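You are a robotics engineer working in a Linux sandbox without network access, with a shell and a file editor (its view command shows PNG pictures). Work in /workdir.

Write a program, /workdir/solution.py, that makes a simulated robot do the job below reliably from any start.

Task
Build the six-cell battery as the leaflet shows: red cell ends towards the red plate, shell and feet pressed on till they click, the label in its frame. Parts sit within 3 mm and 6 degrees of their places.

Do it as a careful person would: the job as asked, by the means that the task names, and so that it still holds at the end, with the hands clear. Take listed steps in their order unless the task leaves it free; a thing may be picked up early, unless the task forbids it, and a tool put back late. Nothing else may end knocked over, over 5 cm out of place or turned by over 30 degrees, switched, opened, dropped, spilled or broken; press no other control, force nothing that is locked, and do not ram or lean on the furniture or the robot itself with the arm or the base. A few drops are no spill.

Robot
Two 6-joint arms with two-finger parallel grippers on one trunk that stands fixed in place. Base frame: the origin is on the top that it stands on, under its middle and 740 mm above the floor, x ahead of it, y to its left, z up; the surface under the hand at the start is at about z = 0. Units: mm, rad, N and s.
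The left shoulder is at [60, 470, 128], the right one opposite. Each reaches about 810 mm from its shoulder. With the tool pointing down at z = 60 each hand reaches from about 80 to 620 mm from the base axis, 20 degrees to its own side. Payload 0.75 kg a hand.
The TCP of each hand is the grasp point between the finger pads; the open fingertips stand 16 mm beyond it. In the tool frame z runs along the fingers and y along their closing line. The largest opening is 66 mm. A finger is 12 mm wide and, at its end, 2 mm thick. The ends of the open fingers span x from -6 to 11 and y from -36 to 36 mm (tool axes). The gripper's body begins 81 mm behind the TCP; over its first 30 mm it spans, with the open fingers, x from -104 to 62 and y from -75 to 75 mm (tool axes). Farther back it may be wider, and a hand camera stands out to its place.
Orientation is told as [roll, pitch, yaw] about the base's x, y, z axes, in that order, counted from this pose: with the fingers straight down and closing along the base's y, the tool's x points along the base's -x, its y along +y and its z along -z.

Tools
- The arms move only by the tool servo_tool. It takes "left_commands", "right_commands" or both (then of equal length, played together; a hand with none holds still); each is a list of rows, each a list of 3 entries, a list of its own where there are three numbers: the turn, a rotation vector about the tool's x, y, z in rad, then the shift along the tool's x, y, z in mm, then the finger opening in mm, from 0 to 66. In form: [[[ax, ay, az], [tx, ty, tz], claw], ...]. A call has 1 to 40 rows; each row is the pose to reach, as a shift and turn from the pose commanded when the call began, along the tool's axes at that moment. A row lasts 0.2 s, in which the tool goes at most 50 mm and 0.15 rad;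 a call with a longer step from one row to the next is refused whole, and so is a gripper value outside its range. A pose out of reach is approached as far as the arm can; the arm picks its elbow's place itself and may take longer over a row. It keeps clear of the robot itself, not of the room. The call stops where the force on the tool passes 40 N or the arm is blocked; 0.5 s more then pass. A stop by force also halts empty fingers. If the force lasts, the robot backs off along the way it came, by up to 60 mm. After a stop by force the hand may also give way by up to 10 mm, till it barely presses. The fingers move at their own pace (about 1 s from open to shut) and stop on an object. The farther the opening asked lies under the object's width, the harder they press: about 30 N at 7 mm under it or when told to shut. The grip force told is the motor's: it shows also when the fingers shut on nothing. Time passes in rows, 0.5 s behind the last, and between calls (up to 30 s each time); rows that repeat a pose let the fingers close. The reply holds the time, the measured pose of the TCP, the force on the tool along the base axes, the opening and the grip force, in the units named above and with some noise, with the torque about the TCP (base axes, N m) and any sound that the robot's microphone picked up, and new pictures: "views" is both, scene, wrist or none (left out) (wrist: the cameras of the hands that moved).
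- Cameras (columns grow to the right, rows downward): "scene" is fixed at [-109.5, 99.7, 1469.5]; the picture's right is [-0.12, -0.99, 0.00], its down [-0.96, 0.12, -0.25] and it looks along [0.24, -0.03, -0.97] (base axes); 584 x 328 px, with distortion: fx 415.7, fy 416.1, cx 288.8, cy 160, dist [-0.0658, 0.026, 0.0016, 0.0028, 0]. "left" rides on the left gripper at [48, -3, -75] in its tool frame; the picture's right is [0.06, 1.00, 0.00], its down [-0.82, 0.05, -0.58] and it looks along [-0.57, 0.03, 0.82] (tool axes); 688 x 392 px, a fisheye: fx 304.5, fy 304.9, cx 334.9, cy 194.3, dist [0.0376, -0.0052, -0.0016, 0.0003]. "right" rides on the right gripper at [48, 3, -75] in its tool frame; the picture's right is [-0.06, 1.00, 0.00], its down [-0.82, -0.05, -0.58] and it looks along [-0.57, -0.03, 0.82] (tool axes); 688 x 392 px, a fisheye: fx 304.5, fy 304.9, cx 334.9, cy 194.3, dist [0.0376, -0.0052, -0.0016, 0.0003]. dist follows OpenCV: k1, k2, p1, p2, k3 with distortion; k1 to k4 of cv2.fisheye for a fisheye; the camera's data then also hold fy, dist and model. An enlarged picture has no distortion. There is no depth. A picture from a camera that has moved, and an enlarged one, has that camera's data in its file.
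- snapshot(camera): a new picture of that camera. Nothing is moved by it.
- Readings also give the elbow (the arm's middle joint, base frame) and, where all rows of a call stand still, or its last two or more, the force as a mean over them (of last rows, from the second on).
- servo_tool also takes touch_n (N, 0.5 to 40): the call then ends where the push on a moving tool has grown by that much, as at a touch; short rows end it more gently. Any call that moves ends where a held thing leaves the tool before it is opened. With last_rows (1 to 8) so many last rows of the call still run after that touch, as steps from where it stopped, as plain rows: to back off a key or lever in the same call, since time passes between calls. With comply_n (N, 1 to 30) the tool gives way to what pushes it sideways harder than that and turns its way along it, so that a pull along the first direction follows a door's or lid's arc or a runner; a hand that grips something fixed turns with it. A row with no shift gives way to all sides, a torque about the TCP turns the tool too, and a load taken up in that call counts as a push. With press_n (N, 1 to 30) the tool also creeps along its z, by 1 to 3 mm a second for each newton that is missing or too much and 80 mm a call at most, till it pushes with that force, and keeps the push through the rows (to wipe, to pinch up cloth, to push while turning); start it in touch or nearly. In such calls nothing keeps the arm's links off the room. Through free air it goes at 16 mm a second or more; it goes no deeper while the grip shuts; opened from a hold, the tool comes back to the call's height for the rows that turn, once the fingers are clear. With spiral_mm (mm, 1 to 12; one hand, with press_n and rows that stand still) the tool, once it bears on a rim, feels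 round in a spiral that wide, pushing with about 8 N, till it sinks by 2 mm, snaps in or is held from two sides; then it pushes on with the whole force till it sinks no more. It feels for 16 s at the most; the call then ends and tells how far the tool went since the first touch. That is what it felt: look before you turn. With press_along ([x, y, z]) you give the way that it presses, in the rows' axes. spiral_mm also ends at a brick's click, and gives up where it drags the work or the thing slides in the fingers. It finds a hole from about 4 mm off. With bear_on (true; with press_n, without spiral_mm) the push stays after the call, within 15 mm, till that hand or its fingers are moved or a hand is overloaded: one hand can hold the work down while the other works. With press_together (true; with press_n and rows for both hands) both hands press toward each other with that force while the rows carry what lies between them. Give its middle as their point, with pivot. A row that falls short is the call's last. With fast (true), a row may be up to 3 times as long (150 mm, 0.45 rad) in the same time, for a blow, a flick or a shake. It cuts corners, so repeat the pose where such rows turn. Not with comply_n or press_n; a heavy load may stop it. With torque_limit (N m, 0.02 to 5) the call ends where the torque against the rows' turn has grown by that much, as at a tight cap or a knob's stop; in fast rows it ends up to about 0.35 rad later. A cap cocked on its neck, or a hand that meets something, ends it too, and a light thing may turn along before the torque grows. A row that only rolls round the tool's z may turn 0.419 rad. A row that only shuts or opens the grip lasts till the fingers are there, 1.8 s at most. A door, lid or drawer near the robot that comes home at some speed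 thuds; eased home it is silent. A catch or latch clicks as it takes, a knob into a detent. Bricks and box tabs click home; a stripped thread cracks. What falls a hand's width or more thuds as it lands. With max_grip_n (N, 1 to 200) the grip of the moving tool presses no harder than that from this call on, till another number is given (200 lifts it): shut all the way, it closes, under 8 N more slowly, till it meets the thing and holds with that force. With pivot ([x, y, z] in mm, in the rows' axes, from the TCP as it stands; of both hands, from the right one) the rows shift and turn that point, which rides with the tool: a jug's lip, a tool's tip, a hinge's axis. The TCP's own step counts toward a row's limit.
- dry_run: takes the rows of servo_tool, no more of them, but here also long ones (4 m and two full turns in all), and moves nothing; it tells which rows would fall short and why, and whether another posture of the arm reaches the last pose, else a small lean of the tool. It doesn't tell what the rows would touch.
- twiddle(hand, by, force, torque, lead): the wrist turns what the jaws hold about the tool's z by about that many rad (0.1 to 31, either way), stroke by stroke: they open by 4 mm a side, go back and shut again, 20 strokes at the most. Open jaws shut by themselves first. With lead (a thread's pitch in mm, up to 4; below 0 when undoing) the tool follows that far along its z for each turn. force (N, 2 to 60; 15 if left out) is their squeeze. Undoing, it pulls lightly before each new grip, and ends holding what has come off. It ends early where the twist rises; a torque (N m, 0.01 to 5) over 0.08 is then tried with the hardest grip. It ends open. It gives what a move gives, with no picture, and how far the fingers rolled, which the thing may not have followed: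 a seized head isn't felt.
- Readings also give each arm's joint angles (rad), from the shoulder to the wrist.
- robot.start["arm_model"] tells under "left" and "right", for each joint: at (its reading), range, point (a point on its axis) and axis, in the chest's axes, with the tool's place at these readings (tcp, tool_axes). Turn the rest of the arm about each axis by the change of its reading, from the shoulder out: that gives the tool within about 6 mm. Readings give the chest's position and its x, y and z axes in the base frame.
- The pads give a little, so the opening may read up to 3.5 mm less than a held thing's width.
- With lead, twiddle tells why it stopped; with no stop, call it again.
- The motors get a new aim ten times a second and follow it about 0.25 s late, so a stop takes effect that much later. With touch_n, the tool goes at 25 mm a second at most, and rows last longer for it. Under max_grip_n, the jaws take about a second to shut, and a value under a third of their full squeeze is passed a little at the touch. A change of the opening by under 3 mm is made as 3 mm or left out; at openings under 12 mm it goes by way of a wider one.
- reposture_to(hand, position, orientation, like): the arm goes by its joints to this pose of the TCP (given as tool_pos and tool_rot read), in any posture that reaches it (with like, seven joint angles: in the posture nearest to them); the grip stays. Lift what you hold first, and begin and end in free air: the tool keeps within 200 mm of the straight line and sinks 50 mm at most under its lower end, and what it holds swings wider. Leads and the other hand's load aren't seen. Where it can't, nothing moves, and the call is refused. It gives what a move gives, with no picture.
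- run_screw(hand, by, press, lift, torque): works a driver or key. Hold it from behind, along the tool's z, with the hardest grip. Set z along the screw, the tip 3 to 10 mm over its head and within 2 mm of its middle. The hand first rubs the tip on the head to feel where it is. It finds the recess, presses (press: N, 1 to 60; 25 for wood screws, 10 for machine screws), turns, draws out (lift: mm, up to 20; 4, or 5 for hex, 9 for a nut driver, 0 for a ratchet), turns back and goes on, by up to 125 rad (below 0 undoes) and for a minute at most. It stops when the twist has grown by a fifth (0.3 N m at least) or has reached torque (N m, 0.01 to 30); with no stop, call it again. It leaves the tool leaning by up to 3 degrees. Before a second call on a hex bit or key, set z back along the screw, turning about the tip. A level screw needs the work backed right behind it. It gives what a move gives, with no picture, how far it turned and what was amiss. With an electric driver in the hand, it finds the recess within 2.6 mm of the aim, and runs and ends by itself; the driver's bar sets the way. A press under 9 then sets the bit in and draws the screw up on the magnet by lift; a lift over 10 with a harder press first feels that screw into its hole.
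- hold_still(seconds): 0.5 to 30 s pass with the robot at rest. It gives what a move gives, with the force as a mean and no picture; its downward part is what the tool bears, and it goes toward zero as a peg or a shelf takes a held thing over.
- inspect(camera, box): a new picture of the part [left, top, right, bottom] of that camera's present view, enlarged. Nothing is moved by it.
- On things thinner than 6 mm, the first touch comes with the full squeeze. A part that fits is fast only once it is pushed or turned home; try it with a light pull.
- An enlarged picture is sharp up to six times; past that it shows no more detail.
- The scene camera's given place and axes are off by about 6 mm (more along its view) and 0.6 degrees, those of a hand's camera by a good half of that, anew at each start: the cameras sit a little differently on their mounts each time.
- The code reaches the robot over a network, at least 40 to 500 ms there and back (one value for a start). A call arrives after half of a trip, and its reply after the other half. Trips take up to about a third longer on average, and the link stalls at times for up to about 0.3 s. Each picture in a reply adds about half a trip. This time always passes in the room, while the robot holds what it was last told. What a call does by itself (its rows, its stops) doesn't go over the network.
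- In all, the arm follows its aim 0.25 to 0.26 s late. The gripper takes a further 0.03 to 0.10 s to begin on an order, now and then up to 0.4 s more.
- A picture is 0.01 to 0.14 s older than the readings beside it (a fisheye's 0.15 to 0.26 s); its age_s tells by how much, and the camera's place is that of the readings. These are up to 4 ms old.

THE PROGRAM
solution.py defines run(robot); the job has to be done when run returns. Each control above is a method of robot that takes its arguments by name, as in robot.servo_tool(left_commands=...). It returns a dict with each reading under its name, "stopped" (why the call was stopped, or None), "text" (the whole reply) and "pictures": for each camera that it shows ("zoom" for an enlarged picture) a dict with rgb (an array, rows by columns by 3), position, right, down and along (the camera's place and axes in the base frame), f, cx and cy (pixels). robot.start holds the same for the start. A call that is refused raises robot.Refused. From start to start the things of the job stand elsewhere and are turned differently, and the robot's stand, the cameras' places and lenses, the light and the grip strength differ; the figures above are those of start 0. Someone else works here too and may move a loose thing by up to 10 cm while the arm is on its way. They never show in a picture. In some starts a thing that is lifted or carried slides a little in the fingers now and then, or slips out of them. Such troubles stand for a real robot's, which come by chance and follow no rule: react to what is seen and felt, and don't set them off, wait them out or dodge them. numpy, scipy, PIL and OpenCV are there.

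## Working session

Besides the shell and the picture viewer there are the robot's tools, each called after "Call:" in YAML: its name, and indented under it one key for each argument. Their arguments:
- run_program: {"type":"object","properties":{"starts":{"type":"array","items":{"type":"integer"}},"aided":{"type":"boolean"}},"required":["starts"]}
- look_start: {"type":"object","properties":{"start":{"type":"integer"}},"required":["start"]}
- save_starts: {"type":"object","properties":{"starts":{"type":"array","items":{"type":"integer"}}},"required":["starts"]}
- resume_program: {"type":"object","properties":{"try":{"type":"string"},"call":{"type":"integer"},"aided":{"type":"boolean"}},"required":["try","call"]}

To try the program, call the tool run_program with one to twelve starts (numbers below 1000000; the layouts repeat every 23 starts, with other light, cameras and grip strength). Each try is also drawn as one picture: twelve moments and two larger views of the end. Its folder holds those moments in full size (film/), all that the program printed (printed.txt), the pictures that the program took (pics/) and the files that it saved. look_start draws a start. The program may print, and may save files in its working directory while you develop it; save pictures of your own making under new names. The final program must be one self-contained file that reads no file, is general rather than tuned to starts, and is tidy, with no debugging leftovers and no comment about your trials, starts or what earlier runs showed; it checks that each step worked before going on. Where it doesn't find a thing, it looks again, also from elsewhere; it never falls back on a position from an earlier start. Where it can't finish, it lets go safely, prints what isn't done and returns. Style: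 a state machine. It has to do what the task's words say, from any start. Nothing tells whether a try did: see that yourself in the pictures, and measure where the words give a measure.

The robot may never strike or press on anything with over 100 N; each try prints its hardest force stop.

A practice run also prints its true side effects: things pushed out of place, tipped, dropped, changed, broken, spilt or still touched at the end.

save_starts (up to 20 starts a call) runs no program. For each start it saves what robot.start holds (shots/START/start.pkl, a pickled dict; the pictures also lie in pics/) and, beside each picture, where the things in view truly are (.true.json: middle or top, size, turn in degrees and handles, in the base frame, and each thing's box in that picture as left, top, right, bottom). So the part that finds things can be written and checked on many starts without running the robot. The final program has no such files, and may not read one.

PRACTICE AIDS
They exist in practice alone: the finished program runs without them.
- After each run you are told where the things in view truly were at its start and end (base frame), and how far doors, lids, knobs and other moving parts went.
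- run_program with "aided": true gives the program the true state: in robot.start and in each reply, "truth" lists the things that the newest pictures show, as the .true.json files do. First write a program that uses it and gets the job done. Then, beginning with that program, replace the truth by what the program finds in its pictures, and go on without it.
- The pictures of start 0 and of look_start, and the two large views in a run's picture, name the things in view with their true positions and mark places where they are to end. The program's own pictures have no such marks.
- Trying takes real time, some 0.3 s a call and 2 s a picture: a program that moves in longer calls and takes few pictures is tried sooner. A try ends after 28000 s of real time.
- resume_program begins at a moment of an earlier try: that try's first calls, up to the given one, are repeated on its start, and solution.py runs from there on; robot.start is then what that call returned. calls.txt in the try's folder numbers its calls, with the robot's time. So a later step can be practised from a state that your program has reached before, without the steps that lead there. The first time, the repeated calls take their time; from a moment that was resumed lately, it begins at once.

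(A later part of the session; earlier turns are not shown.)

```bash
cd /workdir; cat dev/src/10_geometry.py dev/src/15_pictures.py dev/src/20_arm.py
```

```text
"""Builds the six-cell battery with two soft arms and their hand cameras."""
import copy
from collections import namedtuple

import cv2
import numpy as np
from scipy.spatial import ConvexHull
from scipy.spatial.transform import Rotation

# --------------------------------------------------------------------------- geometry
# Poses are 4 x 4 matrices; lengths are in mm and angles in rad.

DOWN = np.diag([-1.0, 1.0, -1.0])
UP = np.array([0.0, 0.0, 1.0])


def rotation(vector):
    return cv2.Rodrigues(np.asarray(vector, float))[0]


def rotation_vector(matrix):
    return Rotation.from_matrix(matrix).as_rotvec()


def pose(place=(0, 0, 0), axes=None):
    result = np.eye(4)
    result[:3, 3] = place
    if axes is not None:
        result[:3, :3] = axes
    return result


def flat_pose(x, y, z, yaw):
    return pose((x, y, z), rotation((0, 0, yaw)))


def tool_pose(place, yaw=0.0, pitch=0.0, roll=0.0):
    """The hand pointing down, leant by roll and pitch and then turned by yaw."""
    return pose(place, Rotation.from_euler('xyz', (roll, pitch, yaw)).as_matrix() @ DOWN)


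def inverse(frame):
    return pose(-frame[:3, :3].T @ frame[:3, 3], frame[:3, :3].T)


def apply(frame, points):
    return np.asarray(points, float) @ frame[:3, :3].T + frame[:3, 3]


def nudge(six):
    """The pose of a shift (first three numbers) and a rotation vector (last three)."""
    return pose(six[:3], rotation(six[3:]))


def shifted(frame, shift):
    return pose(frame[:3, 3] + shift, frame[:3, :3])


def turned(frame, vector):
    """That pose, turned about its own origin by a rotation vector along the base's axes."""
    return pose(frame[:3, 3], rotation(vector) @ frame[:3, :3])


def yaw_of(frame):
    return np.arctan2(frame[1, 0], frame[0, 0])


def wrap(angle):
    return (angle + np.pi) % (2 * np.pi) - np.pi


def unit(vector):
    vector = np.asarray(vector, float)
    return vector / np.maximum(np.linalg.norm(vector, axis=-1, keepdims=True), 1e-12)


def orthonormal(matrix):
    left, _, right = np.linalg.svd(matrix)
    return left @ right


def ramp(value, width):
    return np.clip(value / width, 0, 1)


def grid(xs, ys, zs):
    return np.stack(np.meshgrid(xs, ys, zs, indexing='ij'), -1).reshape(-1, 3).astype(float)


def least_squares(residuals, start, steps=6, delta=1e-4):
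    """Gauss-Newton; residuals(x) gives the robust residuals first and the priors second."""
    x = np.array(start, float)
    for step in range(steps):
        data, prior = residuals(x)
        value = np.r_[data, prior]
        slope = np.array([(np.concatenate(residuals(x + delta * e)) - value) / delta for e in np.eye(len(x))]).T
        width = max(1.0, 30.0 / 3 ** step)
        weight = np.r_[1 / np.sqrt(1 + (data / width) ** 2), np.ones(len(prior))]
        x -= np.linalg.lstsq(slope * weight[:, None], value * weight, rcond=None)[0]
    return x
# --------------------------------------------------------------------------- pictures

FAINT = 0.015
TIP = np.array([3.0, 0.0, 16.2])
FINGER = np.vstack([grid((-2, 8), (0, 1.5), (16.2,)), grid((-30,), (7.5, 27), (-57,)), grid((29,), (5, 28), (-52,)),
                    grid((-20, 18), (5, 24), (-33,)), grid((-20, 22), (8, 40), (-80,))])
FINGER_FACES = ConvexHull(FINGER).equations


# A pixel's tones: the logarithms of red over green and of blue over green, the brightness, the brightness over
# that of the surroundings, and how much less blue than these it is.
Tones = namedtuple('Tones', 'r b light ratio warmth')


def neutral(t, within=0.15):
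    return ramp(within - np.hypot(t.r, t.b), 0.08)


COLOURS = {
    'teal': lambda t: ramp(-t.r - 1.6 * np.maximum(t.b + 0.03, 0) - 0.08, 0.12) * ramp(t.b + 0.15, 0.08),
    'green': lambda t: ramp(-t.r - 0.06, 0.1) * ramp(-t.b - 0.05, 0.1),
    'red': lambda t: ramp(t.r - 0.4, 0.15) * ramp(t.b + 0.4 * t.r + 0.02, 0.1),
    'yellow': lambda t: ramp(-t.b - 1.5 * np.abs(t.r - 0.02) - 0.13, 0.15),
    'blue': lambda t: ramp(-t.r - 0.08, 0.06) * ramp(t.b + 0.35 * t.r + 0.01, 0.04),
    'dark': lambda t: neutral(t, 0.24) * np.maximum(ramp(75 - t.light, 30), ramp(0.72 - t.ratio, 0.2)),
    'grey': lambda t: neutral(t, 0.155) * ramp(t.light - 55, 25) * ramp(190 - t.light, 25),
    'white': lambda t: neutral(t, 0.155) * ramp(t.light - 130, 30),
    'cream': lambda t: (ramp(t.warmth - 0.012, 0.02) * ramp(-t.b - 0.03, 0.03) * ramp(t.b + 0.25, 0.05)
                        * ramp(0.11 - np.abs(t.r - 0.03), 0.04) * ramp(t.light - 45, 25)),
}


def lookup(image, pixels):
    pixels = np.asarray(pixels, np.float32)
    table = pixels.reshape(len(pixels), -1, 2)
    values = cv2.remap(image, table, None, cv2.INTER_LINEAR, borderMode=cv2.BORDER_REPLICATE)
    return values.reshape(pixels.shape[:-1] + image.shape[2:])


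def blocked(faces, eye, points):
    """Whether the sight lines from eye to the points pass through a convex body."""
    height, slope = faces[:, :3] @ eye + faces[:, 3], (points - eye) @ faces[:, :3].T
    crossing = -height / np.where(np.abs(slope) < 1e-9, 1e-9, slope)
    enters = np.where(slope < 0, crossing, 0).max(-1)
    return enters < np.where(slope >= 0, crossing, 1).min(-1).clip(max=1)


class View:
    """A hand camera's picture, with its lens and the camera's pose."""

    def __init__(self, picture):
        self.rgb = np.ascontiguousarray(picture['rgb'])
        self.focal = np.array([picture['f'], picture.get('fy', picture['f'])], float)
        self.centre = np.array([picture['cx'], picture['cy']], float)
        self.fisheye = np.array(picture['dist'], float) if picture.get('model') == 'fisheye' else None
        axes = orthonormal(np.array([picture['right'], picture['down'], picture['along']], float).T)
        self.read = pose(picture['position'], axes)
        self.pose, self.height = self.read, max(self.read[2, 3], 100.0)
        self.tool, self.width, self.cast, self.maps = None, 66.0, np.zeros(2), {}

    def _bend(self, angle):
        k, square = self.fisheye, angle * angle
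        return 1 + square * (k[0] + square * (k[1] + square * (k[2] + square * k[3])))

    def project(self, points, camera=None):
        camera = self.pose if camera is None else camera
        local = (np.asarray(points, float) - camera[:3, 3]) @ camera[:3, :3]
        if self.fisheye is None:
            scale = 1 / np.maximum(local[..., 2], 1e-3)
        else:
            radius = np.hypot(local[..., 0], local[..., 1]) + 1e-12
            angle = np.minimum(np.arctan2(radius, local[..., 2]), 1.7)
            scale = angle * self._bend(angle) / radius
        return local[..., :2] * scale[..., None] * self.focal + self.centre

    def rays(self, pixels):
        flat = (np.asarray(pixels, float) - self.centre) / self.focal
        if self.fisheye is None:
            depth = np.ones(flat.shape[:-1])
        else:
            radius = np.linalg.norm(flat, axis=-1) + 1e-12
            angle = radius
            for _ in range(6):
                angle = radius / self._bend(angle)
            depth = radius / np.tan(angle)
        return unit(np.concatenate([flat, depth[..., None]], -1)) @ self.pose[:3, :3].T

    def on_plane(self, pixels, height):
        """Where the rays through these pixels meet the level plane at that height."""
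        rays = self.rays(pixels)
        reach = (height - self.pose[2, 3]) / np.minimum(rays[..., 2], -1e-3)
        return self.pose[:3, 3] + rays * reach[..., None]

    def pixel_size(self, point):
        return np.linalg.norm(point - self.pose[:3, 3]) / self.focal[0]

    def sees(self, points):
        """Which points are in the picture and not behind a finger."""
        pixels = self.project(points)
        inside = ((pixels > 3) & (pixels < np.array(self.rgb.shape[1::-1]) - 4)).all(-1)
        inside &= unit(points - self.pose[:3, 3]) @ self.pose[:3, 2] > 0.5
        if self.tool is not None:
            to_tool = inverse(self.tool)
            for side in (1, -1):
                mirror = np.array([1, side, 1])
                shift = np.array([0, self.width / 2, 0])
                inside &= ~blocked(FINGER_FACES, apply(to_tool, self.pose[:3, 3]) * mirror - shift,
                                   apply(to_tool, points) * mirror - shift)
        return inside

    def in_hand(self):
        """The same picture, placed in the tool's frame."""
        other = copy.copy(self)
        other.pose, other.tool = inverse(self.tool) @ self.pose, np.eye(4)
        return other

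    def smooth(self):
        if 'smooth' not in self.maps:
            self.maps['smooth'] = cv2.GaussianBlur(self.rgb.astype(np.float32), (0, 0), 0.6 if self.fisheye is not None else 1.1)
        return self.maps['smooth']

    def colour(self, name):
        """How well each pixel matches a colour, from 0 to 1."""
        if name not in self.maps:
            self.maps[name] = COLOURS[name](self.tones()).astype(np.float32)
        return self.maps[name]

    def surroundings(self, image):
        """The median of a map of 0 to 255 over some 40 mm round each pixel."""
        scale = min(self.height / self.focal[0] / 2, 1.0)
        small = cv2.resize(image, None, fx=scale, fy=scale, interpolation=cv2.INTER_AREA)
        return cv2.resize(cv2.medianBlur(np.clip(small + 0.5, 0, 255).astype(np.uint8), 21).astype(np.float32), image.shape[::-1])

    def tones(self):
        if 'tones' not in self.maps:
            logs, light = np.log(self.smooth() + 8), self.smooth().mean(2)
            red, blue = logs[..., 0] - logs[..., 1] - self.cast[0], logs[..., 2] - logs[..., 1] - self.cast[1]
            self.maps['tones'] = Tones(red, blue, light, (light + 10) / (self.surroundings(light) + 10),
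                                       (self.surroundings(128 + 400 * blue) - 128) / 400 - blue)
        return self.maps['tones']

    def edges(self):
        """Thin edges, as their strength times the cosine and the sine of twice their direction."""
        if 'edges' not in self.maps:
            image = self.smooth()
            level = 8 * (cv2.blur(image, (5, 5)).mean(2, keepdims=True) + 30)
            dx, dy = cv2.Sobel(image, cv2.CV_32F, 1, 0) / level, cv2.Sobel(image, cv2.CV_32F, 0, 1) / level
            double = np.dstack([(dx * dx - dy * dy).mean(2), (2 * dx * dy).mean(2)])
            power, angle = np.linalg.norm(double, axis=2), np.arctan2(double[..., 1], double[..., 0]) / 2
            rows, columns = np.indices(power.shape, np.float32)
            crest = np.ones(power.shape, bool)
            for way in (1, -1):
                crest &= power >= cv2.remap(power, columns + way * np.cos(angle), rows + way * np.sin(angle), cv2.INTER_LINEAR)
            self.maps['edges'] = double * (crest / (power + FAINT ** 2))[..., None]
        return self.maps['edges']

    def sample(self, name, pixels, level):
        """A colour's or the edges' map at these pixels, blurred over about 2 ** level pixels."""
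        if (name, 0) not in self.maps:
            self.maps[name, 0] = cv2.GaussianBlur(self.edges() if name == 'edges' else self.colour(name), (0, 0), 0.8)
        for k in range(1, level + 1):
            if (name, k) not in self.maps:
                self.maps[name, k] = cv2.pyrDown(self.maps[name, k - 1]) * (1.7 if name == 'edges' else 1)
        return lookup(self.maps[name, level], pixels / 2 ** level)
# --------------------------------------------------------------------------- arms

JOINTS = [0, 1, 3, 4, 5, 6]
LINK_MASS = np.array([0.0, 0.8, 0.6, 0.3, 0.3, 0.8])
WRIST_TO_TCP = 200.0
REACH = 592.0
STIFFNESS = np.array([60.0, 280.0, 240.0, 40.0, 105.0, 40.0])  # N m per rad
CAMERAS = {'left': nudge((48.0, -2.9, -74.6, -0.4897, -0.4616, 1.4597)),
           'right': nudge((48.0, 2.9, -74.6, -0.4687, -0.4981, 1.5746))}


class Trouble(Exception):
    """A step did not work out."""


class Chain:
    """The kinematics of one arm, from the robot's own model."""

    def __init__(self, start, side):
        model = start['arm_model'][side]
        chest = pose(start['chest position'], orthonormal(np.array(start['chest axes']).T))
        self.home = np.array(model['at'])[JOINTS]
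        self.limits = np.array(model['range'])[JOINTS]
        self.points = apply(chest, np.array(model['point'])[JOINTS])
        self.axes = unit(np.array(model['axis'])[JOINTS] @ chest[:3, :3].T)
        self.tool = chest @ pose(model['tcp'], orthonormal(np.array(model['tool_axes']).T))
        self.shoulder = self.points[1]

    def links(self, joints):
        """The tool's pose, and a point on each joint's axis with that axis."""
        turn, shift = np.eye(3), np.zeros(3)
        points, axes = np.empty((6, 3)), np.empty((6, 3))
        for j in range(6):
            points[j], axes[j] = turn @ self.points[j] + shift, turn @ self.axes[j]
            turn = turn @ rotation(self.axes[j] * (joints[j] - self.home[j]))
            shift = points[j] - turn @ self.points[j]
        return pose(shift, turn) @ self.tool, points, axes

    def forward(self, joints):
        return self.links(joints)[0]

    def jacobian(self, joints):
        tool, points, axes = self.links(joints)
        return tool, np.vstack([np.cross(axes, tool[:3, 3] - points).T, axes.T])

    def solve(self, target, seed):
        """The joint angles near seed that reach target, or None."""
        joints = np.array(seed, float)
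        scale = np.array([1, 1, 1, WRIST_TO_TCP, WRIST_TO_TCP, WRIST_TO_TCP])
        for _ in range(40):
            tool, slope = self.jacobian(joints)
            error = scale * np.r_[target[:3, 3] - tool[:3, 3], rotation_vector(target[:3, :3] @ tool[:3, :3].T)]
            if np.abs(error).max() < 0.01:
                return joints
            slope = slope * scale[:, None]
            step = np.linalg.solve(slope.T @ slope + np.eye(6), slope.T @ error)
            joints += step * min(1.0, 0.5 / np.abs(step).max())
        return None

    def wrist(self, target):
        return target[:3, 3] - WRIST_TO_TCP * target[:3, 2] - self.shoulder

    def allows(self, joints, spare):
        margin = 0.1 + 0.15 * spare
        return (joints > self.limits[:, 0] + margin).all() and (joints < self.limits[:, 1] - margin).all()

    def posture(self, target, spare=1.0):
        """The usual posture (elbow up, forearm not flipped) for a pose, with some reach to spare; or None."""
        wrist = self.wrist(target)
        if np.linalg.norm(wrist) > REACH - 12 * spare or np.hypot(wrist[0], wrist[1]) < 110 + 15 * spare:
            return None
        seed = self.home.copy()
        seed[0] = np.arctan2(wrist[1], wrist[0]) * self.axes[0, 2]
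        tool, _, axes = self.links(seed)
        seed[5] += rotation_vector(target[:3, :3] @ tool[:3, :3].T) @ axes[5]
        joints = self.solve(target, seed)
        if joints is None:
            return None
        joints[5] = wrap(joints[5])
        return joints if self.allows(joints, spare) and abs(joints[3]) < 2.2 else None

    def drawn_in(self, target):
        """That pose, shifted level towards the shoulder as far as it takes to reach it."""
        wrist = self.wrist(target)
        excess = np.hypot(*wrist[:2]) - np.sqrt((REACH - 6) ** 2 - wrist[2] ** 2)
        return shifted(target, -max(excess, 0) * unit(wrist * (1, 1, 0)))

    def gravity(self, joints):
        """The torque (N m) of the arm's own weight on each joint."""
        tool, points, axes = self.links(joints)
        centres = np.vstack([(points[:5] + points[1:]) / 2, apply(tool, (-10, 0, -100))])
        moments = np.cumsum((LINK_MASS[:, None] * centres)[::-1], 0)[::-1]
        masses = np.cumsum(LINK_MASS[::-1])[::-1]
        return np.sum(np.cross(moments - masses[:, None] * points, -0.00981 * UP) * axes, 1)


class Arm:
    """One arm. Its poses are true ones: the readings corrected by the calibration."""

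    def __init__(self, robot, side):
        self.robot, self.side = robot, side
        self.sign = 1 if side == 'left' else -1
        self.chain = Chain(robot.start, side)
        self.errors = np.zeros((3, 6))  # the joints' offsets, their gains, and the camera's mount
        self.bias = np.zeros((2, 6))
        self.claw, self.held, self.in_hand, self.sounds = 66.0, None, None, ''
        self.gaps, self.gap, self.cast = [], np.zeros(6), np.zeros(2)
        self.read(robot.start)
        self.lens = self.view(robot.start['pictures'][side])
        self.command, self.synced = self.joints.copy(), False

    # ---- readings and pictures

    def read(self, reply):
        self.reply, self.sounds = reply, self.sounds + str(reply.get('sound', ''))
        roll, pitch, yaw = reply[self.side + '_tool_rot']
        rough = np.array(reply[self.side + '_joint angles'])[JOINTS]
        self.told = tool_pose(reply[self.side + '_tool_pos'], yaw, pitch, roll)
        fine = self.chain.solve(pose(self.told[:3, 3] + self.gap[:3], rotation(self.gap[3:]) @ self.told[:3, :3]), rough)
        self.joints = rough if fine is None or np.abs(fine - rough).max() > 0.03 else fine
        self.width = reply[self.side + '_gripper_width']
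        self.force = np.array(reply[self.side + '_contact_force'], float)
        return reply

    def true(self, joints, errors=None):
        errors = self.errors if errors is None else errors
        return joints + errors[0] + errors[1] * (joints - self.chain.home)

    def raw(self, joints):
        return self.chain.home + (joints - self.chain.home - self.errors[0]) / (1 + self.errors[1])

    @property
    def pose(self):
        return self.chain.forward(self.true(self.joints))

    @property
    def mount(self):
        return CAMERAS[self.side] @ nudge(self.errors[2])

    def view(self, picture):
        """Places a picture; the first after a move also tells how the pictures' poses differ from the readings."""
        view = View(picture)
        tool = view.read @ inverse(CAMERAS[self.side])
        if self.told is not None:
            self.gaps.append(np.r_[(tool - self.told)[:3, 3], rotation_vector(tool[:3, :3] @ self.told[:3, :3].T)])
            self.gap, self.told = np.median(self.gaps, 0), None
        joints = self.chain.solve(tool, self.joints)
        self.joints = self.joints if joints is None else joints
        view.arm, view.joints, view.width, view.cast = self, self.joints.copy(), self.width, self.cast
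        view.tool = self.pose
        view.pose = view.tool @ self.mount
        return view

    def look(self):
        return self.view(self.robot.snapshot(camera=self.side)['pictures'][self.side])

    def zoom(self, box):
        return self.view(self.robot.inspect(camera=self.side, box=[int(v) for v in box])['pictures']['zoom'])

    def zoom_on(self, points, margin=10.0):
        """A picture of these points and a margin round them, enlarged if they leave room for that."""
        self.lens.pose = self.pose @ self.mount
        size = np.array(self.lens.rgb.shape[1::-1]) - 1
        pixels = np.clip(self.lens.project(points), 0, size)
        half = np.ptp(pixels, axis=0).max() / 2 + margin / self.lens.pixel_size(points.mean(0))
        if half > 0.65 * size[1]:
            return self.look()
        half = np.clip(half, size[0] / 12, size[1] / 2)
        middle = np.clip((pixels.min(0) + pixels.max(0)) / 2, half, size - half)
        return self.zoom([*(middle - half), *(middle + half)])

    # ---- motion

    def sync(self):
        """Gives the arm an absolute aim, so that the commanded pose is known again."""
        self.command = self.joints + self.lag(self.joints, np.zeros(6))
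        aim = self.chain.forward(self.command)
        angles = Rotation.from_matrix(aim[:3, :3] @ DOWN).as_euler('xyz')
        self.read(self.robot.reposture_to(hand=self.side, position=aim[:3, 3].tolist(), orientation=angles.tolist(),
                                          like=self.reply[self.side + '_joint angles']))
        self.synced = True

    def lag(self, joints, direction):
        """How far the command has to lead each joint, at rest (0) or moving (-1 or 1)."""
        load = self.chain.gravity(joints)
        rest = np.array([0, -2.9, -1.4, -5, -5, 0]) * load
        band = np.array([3, 6 + 1.5 * abs(load[1]), 6, 2, 3, 2.5])
        learnt = np.where(direction > 0, self.bias[1], self.bias[0]) * np.abs(direction) + \
            self.bias.mean(0) * (1 - np.abs(direction))
        return (rest + band * direction) / 1000 + learnt

    def play(self, commands, **options):
        """Sends a list of commanded joint angles as rows of servo_tool."""
        if not self.synced:
            self.sync()
        commands = self.paced(commands)
        for first in range(0, len(commands), 40):
            origin = inverse(self.chain.forward(self.command))
            steps = [origin @ self.chain.forward(joints) for joints in commands[first:first + 40]]
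            rows = [[rotation_vector(step[:3, :3]).tolist(), step[:3, 3].tolist(), float(self.claw)] for step in steps]
            reply = self.read(self.robot.servo_tool(**{self.side + '_commands': rows}, **options))
            self.command = commands[first + len(rows) - 1]
            if reply['stopped']:
                self.synced = False
                raise Trouble(reply['stopped'])
        return reply

    def paced(self, commands):
        """Splits steps that are too long for one row."""
        result, last = [], self.command
        for joints in commands:
            step = inverse(self.chain.forward(last)) @ self.chain.forward(joints)
            size = max(np.linalg.norm(step[:3, 3]) / 45, np.linalg.norm(rotation_vector(step[:3, :3])) / 0.13)
            count = max(1, int(np.ceil(size)))
            result += [last + (joints - last) * (k + 1) / count for k in range(count)]
            last = joints
        return result

    def follow(self, path, free=True):
        """Runs along true joint angles, with the command leading by what friction holds back."""
        path = [self.raw(joints) for joints in path]
        before, commands = self.joints, []
        for joints in path:
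            moving = np.abs(joints - before) > 0.0012
            direction = np.where(moving, np.sign(joints - before), 0)
            before = np.where(moving, joints, before)
            commands.append(joints + self.lag(joints, direction))
        self.play(commands + [commands[-1], path[-1] + self.lag(path[-1], 0.3 * direction)])
        if np.linalg.norm((self.chain.forward(path[-1]) - self.chain.forward(self.joints))[:3, 3]) > 12:
            self.synced = False
            raise Trouble('the %s arm fell short' % self.side)
        if free:
            miss = np.clip(path[-1] - self.joints, -0.008, 0.008)
            for j in np.flatnonzero(direction):
                self.bias[int(direction[j] > 0), j] += 0.3 * miss[j]
            self.bias = np.clip(self.bias, -0.015, 0.015)

    def line(self, target, step=30.0, start=None):
        """True joint angles along the straight way to target; the wrist turns the way its range allows."""
        first = self.true(self.joints) if start is None else start
        last = self.chain.posture(target, 0.0)
        if last is None:
            raise Trouble('a pose is out of reach of the %s arm' % self.side)
        origin = self.chain.forward(first)
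        length = np.linalg.norm(target[:3, 3] - origin[:3, 3])
        turn = np.abs((last - first)[3:]).sum() + abs(last[0] - first[0])
        count = max(1, int(np.ceil(max(length / step, turn / 0.16))))
        path = []
        for k in range(1, count + 1):
            share = k / count
            joints = first + (last - first) * share
            place = origin[:3, 3] + (target[:3, 3] - origin[:3, 3]) * share
            straight = self.chain.solve(pose(place, self.chain.forward(joints)[:3, :3]), joints)
            usable = straight is not None and np.abs(straight - joints).max() < 0.6 and self.chain.allows(straight, 0.0)
            path.append(straight if usable else joints)
        return path

    def move(self, target, step=30.0, free=True):
        self.follow(self.line(target, step), free)

    def settle(self, target, across=0.4, height=1.2, turn=0.008, tries=8):
        """Corrects until the tool is that near to target; the demands ease a little with each try."""
        for attempt in range(tries):
            error = (self.pose - target)[:3, 3]
            twist = np.abs(rotation_vector(self.pose[:3, :3] @ target[:3, :3].T)).max()
            if max(np.abs(error[:2]).max() / across, abs(error[2]) / height, twist / turn) < 1 + 0.07 * attempt:
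                break
            self.move(target, 4.0)

    def above(self, target):
        return (self.pose - target)[2, 3]

    def descend(self, target, step=3.0):
        """Goes down to target in short steps; tells how far above it the tool was held up."""
        stalls = 0
        while self.above(target) > 0.7 and stalls < 2:
            before = self.above(target)
            self.move(shifted(target, UP * max(before - step, 0)), 1.6, free=False)
            stalls = stalls + 1 if before - self.above(target) < 0.25 * min(step, before) else 0
        return self.above(target)

    def push(self, target, force):
        """Leads the command so that the tool, at target's place and its present height, pushes straight down."""
        joints = self.line(shifted(target, UP * self.above(target)))[-1]
        torque = self.chain.jacobian(joints)[1][2] * -force / 1000
        command = self.raw(joints) + self.lag(joints, np.sign(torque) * (np.abs(torque) > 0.3)) + torque / STIFFNESS
        return self.play([command] * 2)

    def grip(self, opening):
        self.claw = float(np.clip(opening, 0, 66))
        if not self.synced:
            self.sync()
        self.play([self.command] * 2)
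```

```bash
cd /workdir; cat dev/src/25_fit.py dev/src/30_jig.py
```

```text
# --------------------------------------------------------------------------- fitting shapes to pictures
# A shape is a function of the eye's place in the thing's own frame. It gives the edges seen from there,
# as points with their directions, and spots: (colour, points, weight) that should have that colour, or
# with a negative weight should not.

def segment(a, b, spacing=3.0):
    a, b = np.array(a, float), np.array(b, float)
    count = int(np.clip(np.linalg.norm(b - a) / spacing, 4, 14))
    shares = (np.arange(count)[:, None] + 0.8) / (count + 0.6)
    return np.hstack([a + (b - a) * shares, np.tile(unit(b - a), (count, 1))])


def polygon(corners):
    return np.vstack([segment(corners[k - 1], corners[k]) for k in range(len(corners))])


def rectangle(x, y, z):
    return polygon([(x, y, z), (-x, y, z), (-x, -y, z), (x, -y, z)])


def panel(left, right, y, low, high):
    """An upright rectangle."""
    return polygon([(left, y, low), (right, y, low), (right, y, high), (left, y, high)])


def box_edges(eye, half):
    """The edges of a box that border on a face turned to the eye."""
    edges = []
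    for along in range(3):
        u, v = (along + 1) % 3, (along + 2) % 3
        for su in (1, -1):
            for sv in (1, -1):
                if su * eye[u] > half[u] or sv * eye[v] > half[v]:
                    ends = np.zeros((2, 3))
                    ends[:, u], ends[:, v], ends[:, along] = su * half[u], sv * half[v], (-half[along], half[along])
                    edges.append(segment(*ends))
    return np.vstack(edges)


def ring(eye, x, radius, facing=0):
    """The part in sight of a circle round the x axis; all of it, if it is an end (facing 1 or -1) turned to the eye."""
    angles = np.arange(20) * np.pi / 10 + np.arctan2(eye[2], eye[1])
    out = np.c_[0 * angles, np.cos(angles), np.sin(angles)]
    edges = np.hstack([out * radius + (x, 0, 0), np.cross((1, 0, 0), out)])
    return edges if facing * (eye[0] - x) > 0 else edges[out @ eye > radius + 0.15 * np.hypot(*eye[1:])]


def flanks(eye, first, last, radius):
    """The two outlines of a cylinder round the x axis."""
    bearing, spread = np.arctan2(eye[2], eye[1]), np.arccos(min(1.0, radius / np.hypot(*eye[1:])))
    sides = [radius * np.array([np.cos(bearing + way * spread), np.sin(bearing + way * spread)]) for way in (1, -1)]
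    return np.vstack([segment((first, *side), (last, *side)) for side in sides])


def outline(shape, view, frame):
    """The edges and spots of a shape at that pose which this picture shows, and their share of all."""
    edges, spots = shape(apply(inverse(frame), view.pose[:3, 3]))
    shown = view.sees(apply(frame, edges[:, :3]))
    spots = [(name, points[view.sees(apply(frame, points))], weight / len(points)) for name, points, weight in spots]
    return edges[shown], [spot for spot in spots if len(spot[1])], shown.mean()


def carried(frames, points):
    return np.einsum('nij,kj->nki', frames[:, :3, :3], points) + frames[:, None, :3, 3]


def match(view, edges, spots, frames, blur):
    """How well the picture bears out the edges, and the colours, at each of many poses."""
    level = int(np.clip(np.round(np.log2(max(blur / view.pixel_size(frames[0, :3, 3]), 1e-3))), 0, 5))
    lines = np.zeros(len(frames))
    if len(edges):
        pixels = view.project(carried(frames, edges[:, :3]))
        way = unit(view.project(carried(frames, edges[:, :3] + edges[:, 3:])) - pixels)
        seen = view.sample('edges', pixels, level)
        agree = seen[..., 0] * (way[..., 1] ** 2 - way[..., 0] ** 2) - seen[..., 1] * 2 * way[..., 0] * way[..., 1]
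        lines = np.tanh(2.5 * agree).clip(min=-0.1).mean(1)
    colours = sum(weight * view.sample(name, view.project(carried(frames, points)), max(level - 1, 0)).sum(1)
                  for name, points, weight in spots)
    return lines, colours + np.zeros(len(frames))


def rating(shape, view, frame):
    lines, colours = match(view, *outline(shape, view, frame)[:2], frame[None], 0.3)
    return lines[0] + 0.5 * colours[0]


def nearest_edges(view, edges, frame, reach):
    """For each model edge point the nearest clear edge across it: its pixel, the way across, and a weight."""
    pixels = view.project(apply(frame, edges[:, :3]))
    way = unit(view.project(apply(frame, edges[:, :3] + edges[:, 3:])) - pixels)
    across = way[:, ::-1] * (1, -1)
    steps = np.arange(-np.ceil(reach) - 2, np.ceil(reach) + 3)
    line = pixels[:, None] + across[:, None] * steps[:, None]
    profile = sum(lookup(view.smooth(), line + shift * way[:, None]) for shift in (-1.5, 0, 1.5)) / 3
    slope = np.linalg.norm(profile[:, 2:] - profile[:, :-2], axis=2) / (3.5 * (profile.mean((1, 2))[:, None] + 30))
    left, middle, right = slope[:, :-2], slope[:, 1:-1], slope[:, 2:]
    strength = middle ** 2 / (middle ** 2 + FAINT ** 2) * ((middle >= left) & (middle > right))
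    best = np.arange(len(edges)), (strength * middle ** 0.3 * np.exp(-(steps[2:-2] / reach) ** 2)).argmax(1)
    offset = steps[2:-2][best[1]] + ((left - right) / (2 * np.minimum(left - 2 * middle + right, -1e-9)))[best].clip(-1, 1)
    return pixels + across * offset[:, None], across, strength[best]


class Fit:
    """A search for a shape's pose round a guess. Spread (shifts, then turns) is along the given axes."""

    def __init__(self, shape, views, guess, spread, axes=None):
        self.shape, self.guess, self.spread = shape, guess, np.array(spread, float)
        self.axes = rotation((0, 0, yaw_of(guess))) if axes is None else axes
        self.views = [view for view in views if outline(shape, view, guess)[2] > 0.3]
        self.pose, self.lines, self.colours, self.score = guess, 0.0, 0.0, -1.0

    def poses(self, x):
        steps = np.atleast_2d(x) * self.spread
        frames = np.tile(self.guess, (len(steps), 1, 1))
        frames[:, :3, :3] = Rotation.from_rotvec(steps[:, 3:] @ self.axes.T).as_matrix() @ self.guess[:3, :3]
        frames[:, :3, 3] += steps[:, :3] @ self.axes.T
        return frames

    def rate(self, x, blur):
        frames = self.poses(x)
        marks = np.mean([match(view, *outline(self.shape, view, frames[0])[:2], frames, blur) for view in self.views], 0)
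        return marks[0] + 0.5 * marks[1] - 0.006 * np.sum(np.atleast_2d(x) ** 2, 1), marks

    def polish(self, x, reaches=(1.5, 1.0, 0.6, 0.4, 0.4)):
        """Draws the shape's edges on to the pictures' ones, which are sought within these distances."""
        for reach in reaches:
            frames = self.poses(np.vstack([x, x + 1e-3 * np.eye(6)]))
            rows = [np.c_[np.eye(6), x]]
            for view in self.views:
                edges = outline(self.shape, view, frames[0])[0]
                if len(edges):
                    size = view.pixel_size(frames[0, :3, 3])
                    width = max(reach / size, 1.5)
                    found, across, strength = nearest_edges(view, edges, frames[0], width)
                    miss = np.sum((view.project(carried(frames, edges[:, :3])) - found) * across, 2)
                    weight = strength / np.sqrt(1 + (2.5 * miss[0] / width) ** 2) / np.hypot(0.8, 0.25 / size)
                    rows.append(np.c_[(miss[1:] - miss[0]).T / 1e-3, miss[0]] * weight[:, None])
            rows = np.vstack(rows)
            x = x - np.linalg.lstsq(rows[:, :6], rows[:, 6], rcond=None)[0]
        return x

    def run(self, count=1500, finalists=4):
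        if not self.views:
            return self
        random = np.random.default_rng(0)
        size = np.abs(self.shape(np.array([0.0, 30.0, 200.0]))[0][:, :3]).max()
        width = max(self.spread[:3].max(), 0.6 * size * self.spread[3:].max())
        x, scale = np.vstack([np.zeros(6), 1.2 * random.normal(size=(count, 6))]), 1.0
        while True:
            x = x[np.argsort(-self.rate(x, 0.35 * scale * width)[0])[:24]]
            if scale * width < 1.5:
                break
            scale *= 0.4
            x = np.vstack([x, np.repeat(x, count // 48, 0) + scale * random.normal(size=(count // 48 * 24, 6))])
        starts = []
        for candidate in x:
            if len(starts) < finalists and all(np.abs(candidate - other).max() * width > 1.0 for other in starts):
                starts.append(candidate)
        for start in starts + [np.zeros(6)]:
            found = self.polish(start)
            score, marks = self.rate(found, 0.3)
            if score[0] > self.score:
                self.pose, self.score, (self.lines, self.colours) = self.poses(found)[0], score[0], marks[:, 0]
        return self
# --------------------------------------------------------------------------- the jig, and calibration on it
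# Jig frame: x along the shell towards the red plate, y towards the board's slot, z up from the bench.

FLOOR = 10.0
BAYS = (-70.0, 0.0, 70.0)
LANES = (-15.0, 7.0)
MARKS = np.array([(bay + end, lane, FLOOR) for end in (22, -22) for bay in BAYS for lane in LANES])
IS_PLUS = np.arange(12) < 6


def mark_blobs(view):
    """Middles of the small red and white spots on a dull ground: rows of (is red, column, row)."""
    image = cv2.GaussianBlur(view.rgb.astype(np.float32), (0, 0), 0.7)
    red = image[..., 0] - (image[..., 1] + image[..., 2]) / 2
    light = image.mean(2)
    ground = cv2.medianBlur(light.astype(np.uint8), 21)
    red = red - cv2.medianBlur(np.clip(red + 128, 0, 255).astype(np.uint8), 21) + 128
    found = []
    for is_red, signal, level in ((1, red, 0.3 * ground + 8), (0, light - ground, 0.4 * ground + 12)):
        count, labels, boxes, _ = cv2.connectedComponentsWithStats((signal > level).astype(np.uint8))
        for i in range(1, count):
            x, y, w, h, area = boxes[i]
            if not 6 < area < 600 or min(x, y, light.shape[1] - x - w, light.shape[0] - y - h) < 4:
                continue
            window = np.s_[y - 4:y + h + 4, x - 4:x + w + 4]
            spot = cv2.dilate((labels[window] == i).astype(np.uint8), np.ones((3, 3)))
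            ring = cv2.dilate(spot, np.ones((5, 5))) > spot
            if light[window][ring].std() > 0.2 * light[window][ring].mean() + 3:
                continue
            weight = np.clip(signal[window] - np.median(signal[window][ring]), 0, None) * spot
            moments = cv2.moments(weight.astype(np.float32))
            if moments['m00'] > 0:
                found.append((is_red, x - 4 + moments['m10'] / moments['m00'], y - 4 + moments['m01'] / moments['m00']))
    return np.array(found).reshape(-1, 3)


def match_marks(view, blobs, jig, within):
    """Pairs of (mark numbers, pixels) for the spots that lie where that jig pose puts the marks."""
    if not len(blobs):
        return np.zeros(0, int), np.zeros((0, 2))
    spots = apply(inverse(jig), view.on_plane(blobs[:, 1:], FLOOR))
    distance = np.linalg.norm(spots[:, None] - MARKS, axis=2) + 1000 * (blobs[:, :1] != IS_PLUS)
    numbers = np.flatnonzero(distance.min(0) < within)
    return numbers, blobs[distance.argmin(0)[numbers], 1:]


def search_jig(view, blobs):
    """The jig pose that explains most spots, tried from every two red spots a bay or two apart."""
    spots = view.on_plane(blobs[:, 1:], FLOOR)
    reds = spots[blobs[:, 0] == 1]
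    best, most = None, 6.0
    for a in reds:
        for b in reds:
            length = np.linalg.norm(b - a)
            if not 0.85 < length / (70 * max(1, round(length / 70))) < 1.15 or length > 165:
                continue
            yaw = np.arctan2(b[1] - a[1], b[0] - a[0])
            model = apply(flat_pose(0, 0, 0, yaw), MARKS * length / (70 * max(1, round(length / 70))))
            for mark in model[IS_PLUS]:
                apart = np.linalg.norm((spots[:, None] - (model - mark + a))[..., :2], axis=2)
                apart += 1000 * (blobs[:, :1] != IS_PLUS)
                score = np.exp(-(apart.min(0) / 6) ** 2).sum()
                if score > most:
                    numbers = np.flatnonzero(apart.min(0) < 8)
                    best, most = (flat_pose(*(a - mark)[:2], 0, yaw), numbers, blobs[apart.argmin(0)[numbers], 1:]), score
    return best


def finger_shape(width):
    """The outline of both fingers' ends at that opening."""
    edges = []
    for side in (1, -1):
        front, outer, back = ((x, side * (width / 2 + y), TIP[2]) for x, y in ((8, -0.1), (8, 1.5), (-2, -0.1)))
        edges += [segment(outer, np.add(outer, (5.8, side * 13.8, -30)), 2), segment(front, back, 1.5),
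                  segment(back, np.add(back, (-10.8, side * 3.05, -30)), 2), segment(front, outer)]
    return lambda eye: (np.vstack(edges), [])


class Calibration:
    """Finds the joints' errors, the cameras' mounts and the jig's pose from sightings of the marks and the fingers."""

    TIPS = TIP + grid((0,), (-20, 20), (0,))
    SPREAD = np.array([(0.02, 0.01, 0.015, 0.05, 0.04, 0.04), (0.006,) * 6, (2, 2, 2, 0.004, 0.004, 0.004)])

    def __init__(self, arms):
        self.arms, self.jig, self.first = arms, None, None
        self.sightings, self.tips, self.tints = ({arm: [] for arm in arms} for _ in range(3))
        self.values, self.misses = np.zeros(3 + 18 * len(arms)), {}

    def add(self, view):
        """Takes in the marks that a picture shows, and the tint of the grey floor between them."""
        arm, blobs = view.arm, mark_blobs(view)
        if len(self.sightings[arm]) >= 3:
            numbers, pixels = match_marks(view, blobs, self.jig, 5.0)
        else:
            found = search_jig(view, blobs)
            if found is None or (self.jig is not None and np.linalg.norm((found[0] - self.jig)[:3, 3]) > 60):
                return False
            _, numbers, pixels = found
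            self.first = found[0] if self.first is None else self.first
        if len(numbers) < 4:
            return False
        view.maps = {}
        self.sightings[arm].append((view, numbers, pixels))
        self.solve(3)
        floor = apply(self.jig, MARKS[numbers] - np.outer(np.where(IS_PLUS[numbers], 12, -12), (1, 0, 0)))
        logs = np.log(lookup(view.smooth(), view.project(floor, self.camera(view, arm.errors))) + 8)
        self.tints[arm] += list(logs[:, [0, 2]] - logs[:, [1]])
        arm.cast = np.median(self.tints[arm], 0)
        return True

    def add_fingers(self, view):
        seen = view.in_hand()
        seen.tool = None
        fit = Fit(finger_shape(view.width), [seen], np.eye(4), (1.5, 1.5, 1.5, 0.001, 0.001, 0.02), np.eye(3)).run()
        if fit.lines > 0.5:
            self.tips[view.arm].append(apply(inverse(seen.pose) @ fit.pose, self.TIPS))
        return fit.lines > 0.5

    @staticmethod
    def camera(view, errors):
        return view.arm.chain.forward(view.arm.true(view.joints, errors)) @ CAMERAS[view.arm.side] @ nudge(errors[2])

    def unpack(self, x):
        return self.first @ flat_pose(x[0], x[1], 0, x[2] / 100), x[3:].reshape(-1, 3, 6) * self.SPREAD

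    def residuals(self, x):
        jig, errors = self.unpack(x)
        marks, misses, priors = apply(jig, MARKS), [], [x[:3] / 50, x[3:]]
        for arm, error in zip(self.arms, errors):
            key = (arm, jig.tobytes(), error.tobytes())
            if key not in self.misses:
                self.misses[key] = [view.project(marks[numbers], self.camera(view, error)) - pixels
                                    for view, numbers, pixels in self.sightings[arm]]
            misses += self.misses[key]
            priors += [np.ravel(apply(CAMERAS[arm.side] @ nudge(error[2]), tips) - self.TIPS) / 0.15 for tips in self.tips[arm]]
        return np.concatenate(misses).ravel() / 0.4, np.concatenate(priors)

    def solve(self, steps=6):
        self.misses = {}
        self.values = least_squares(self.residuals, self.values, steps)
        self.jig, errors = self.unpack(self.values)
        for arm, error in zip(self.arms, errors):
            arm.errors = error
```

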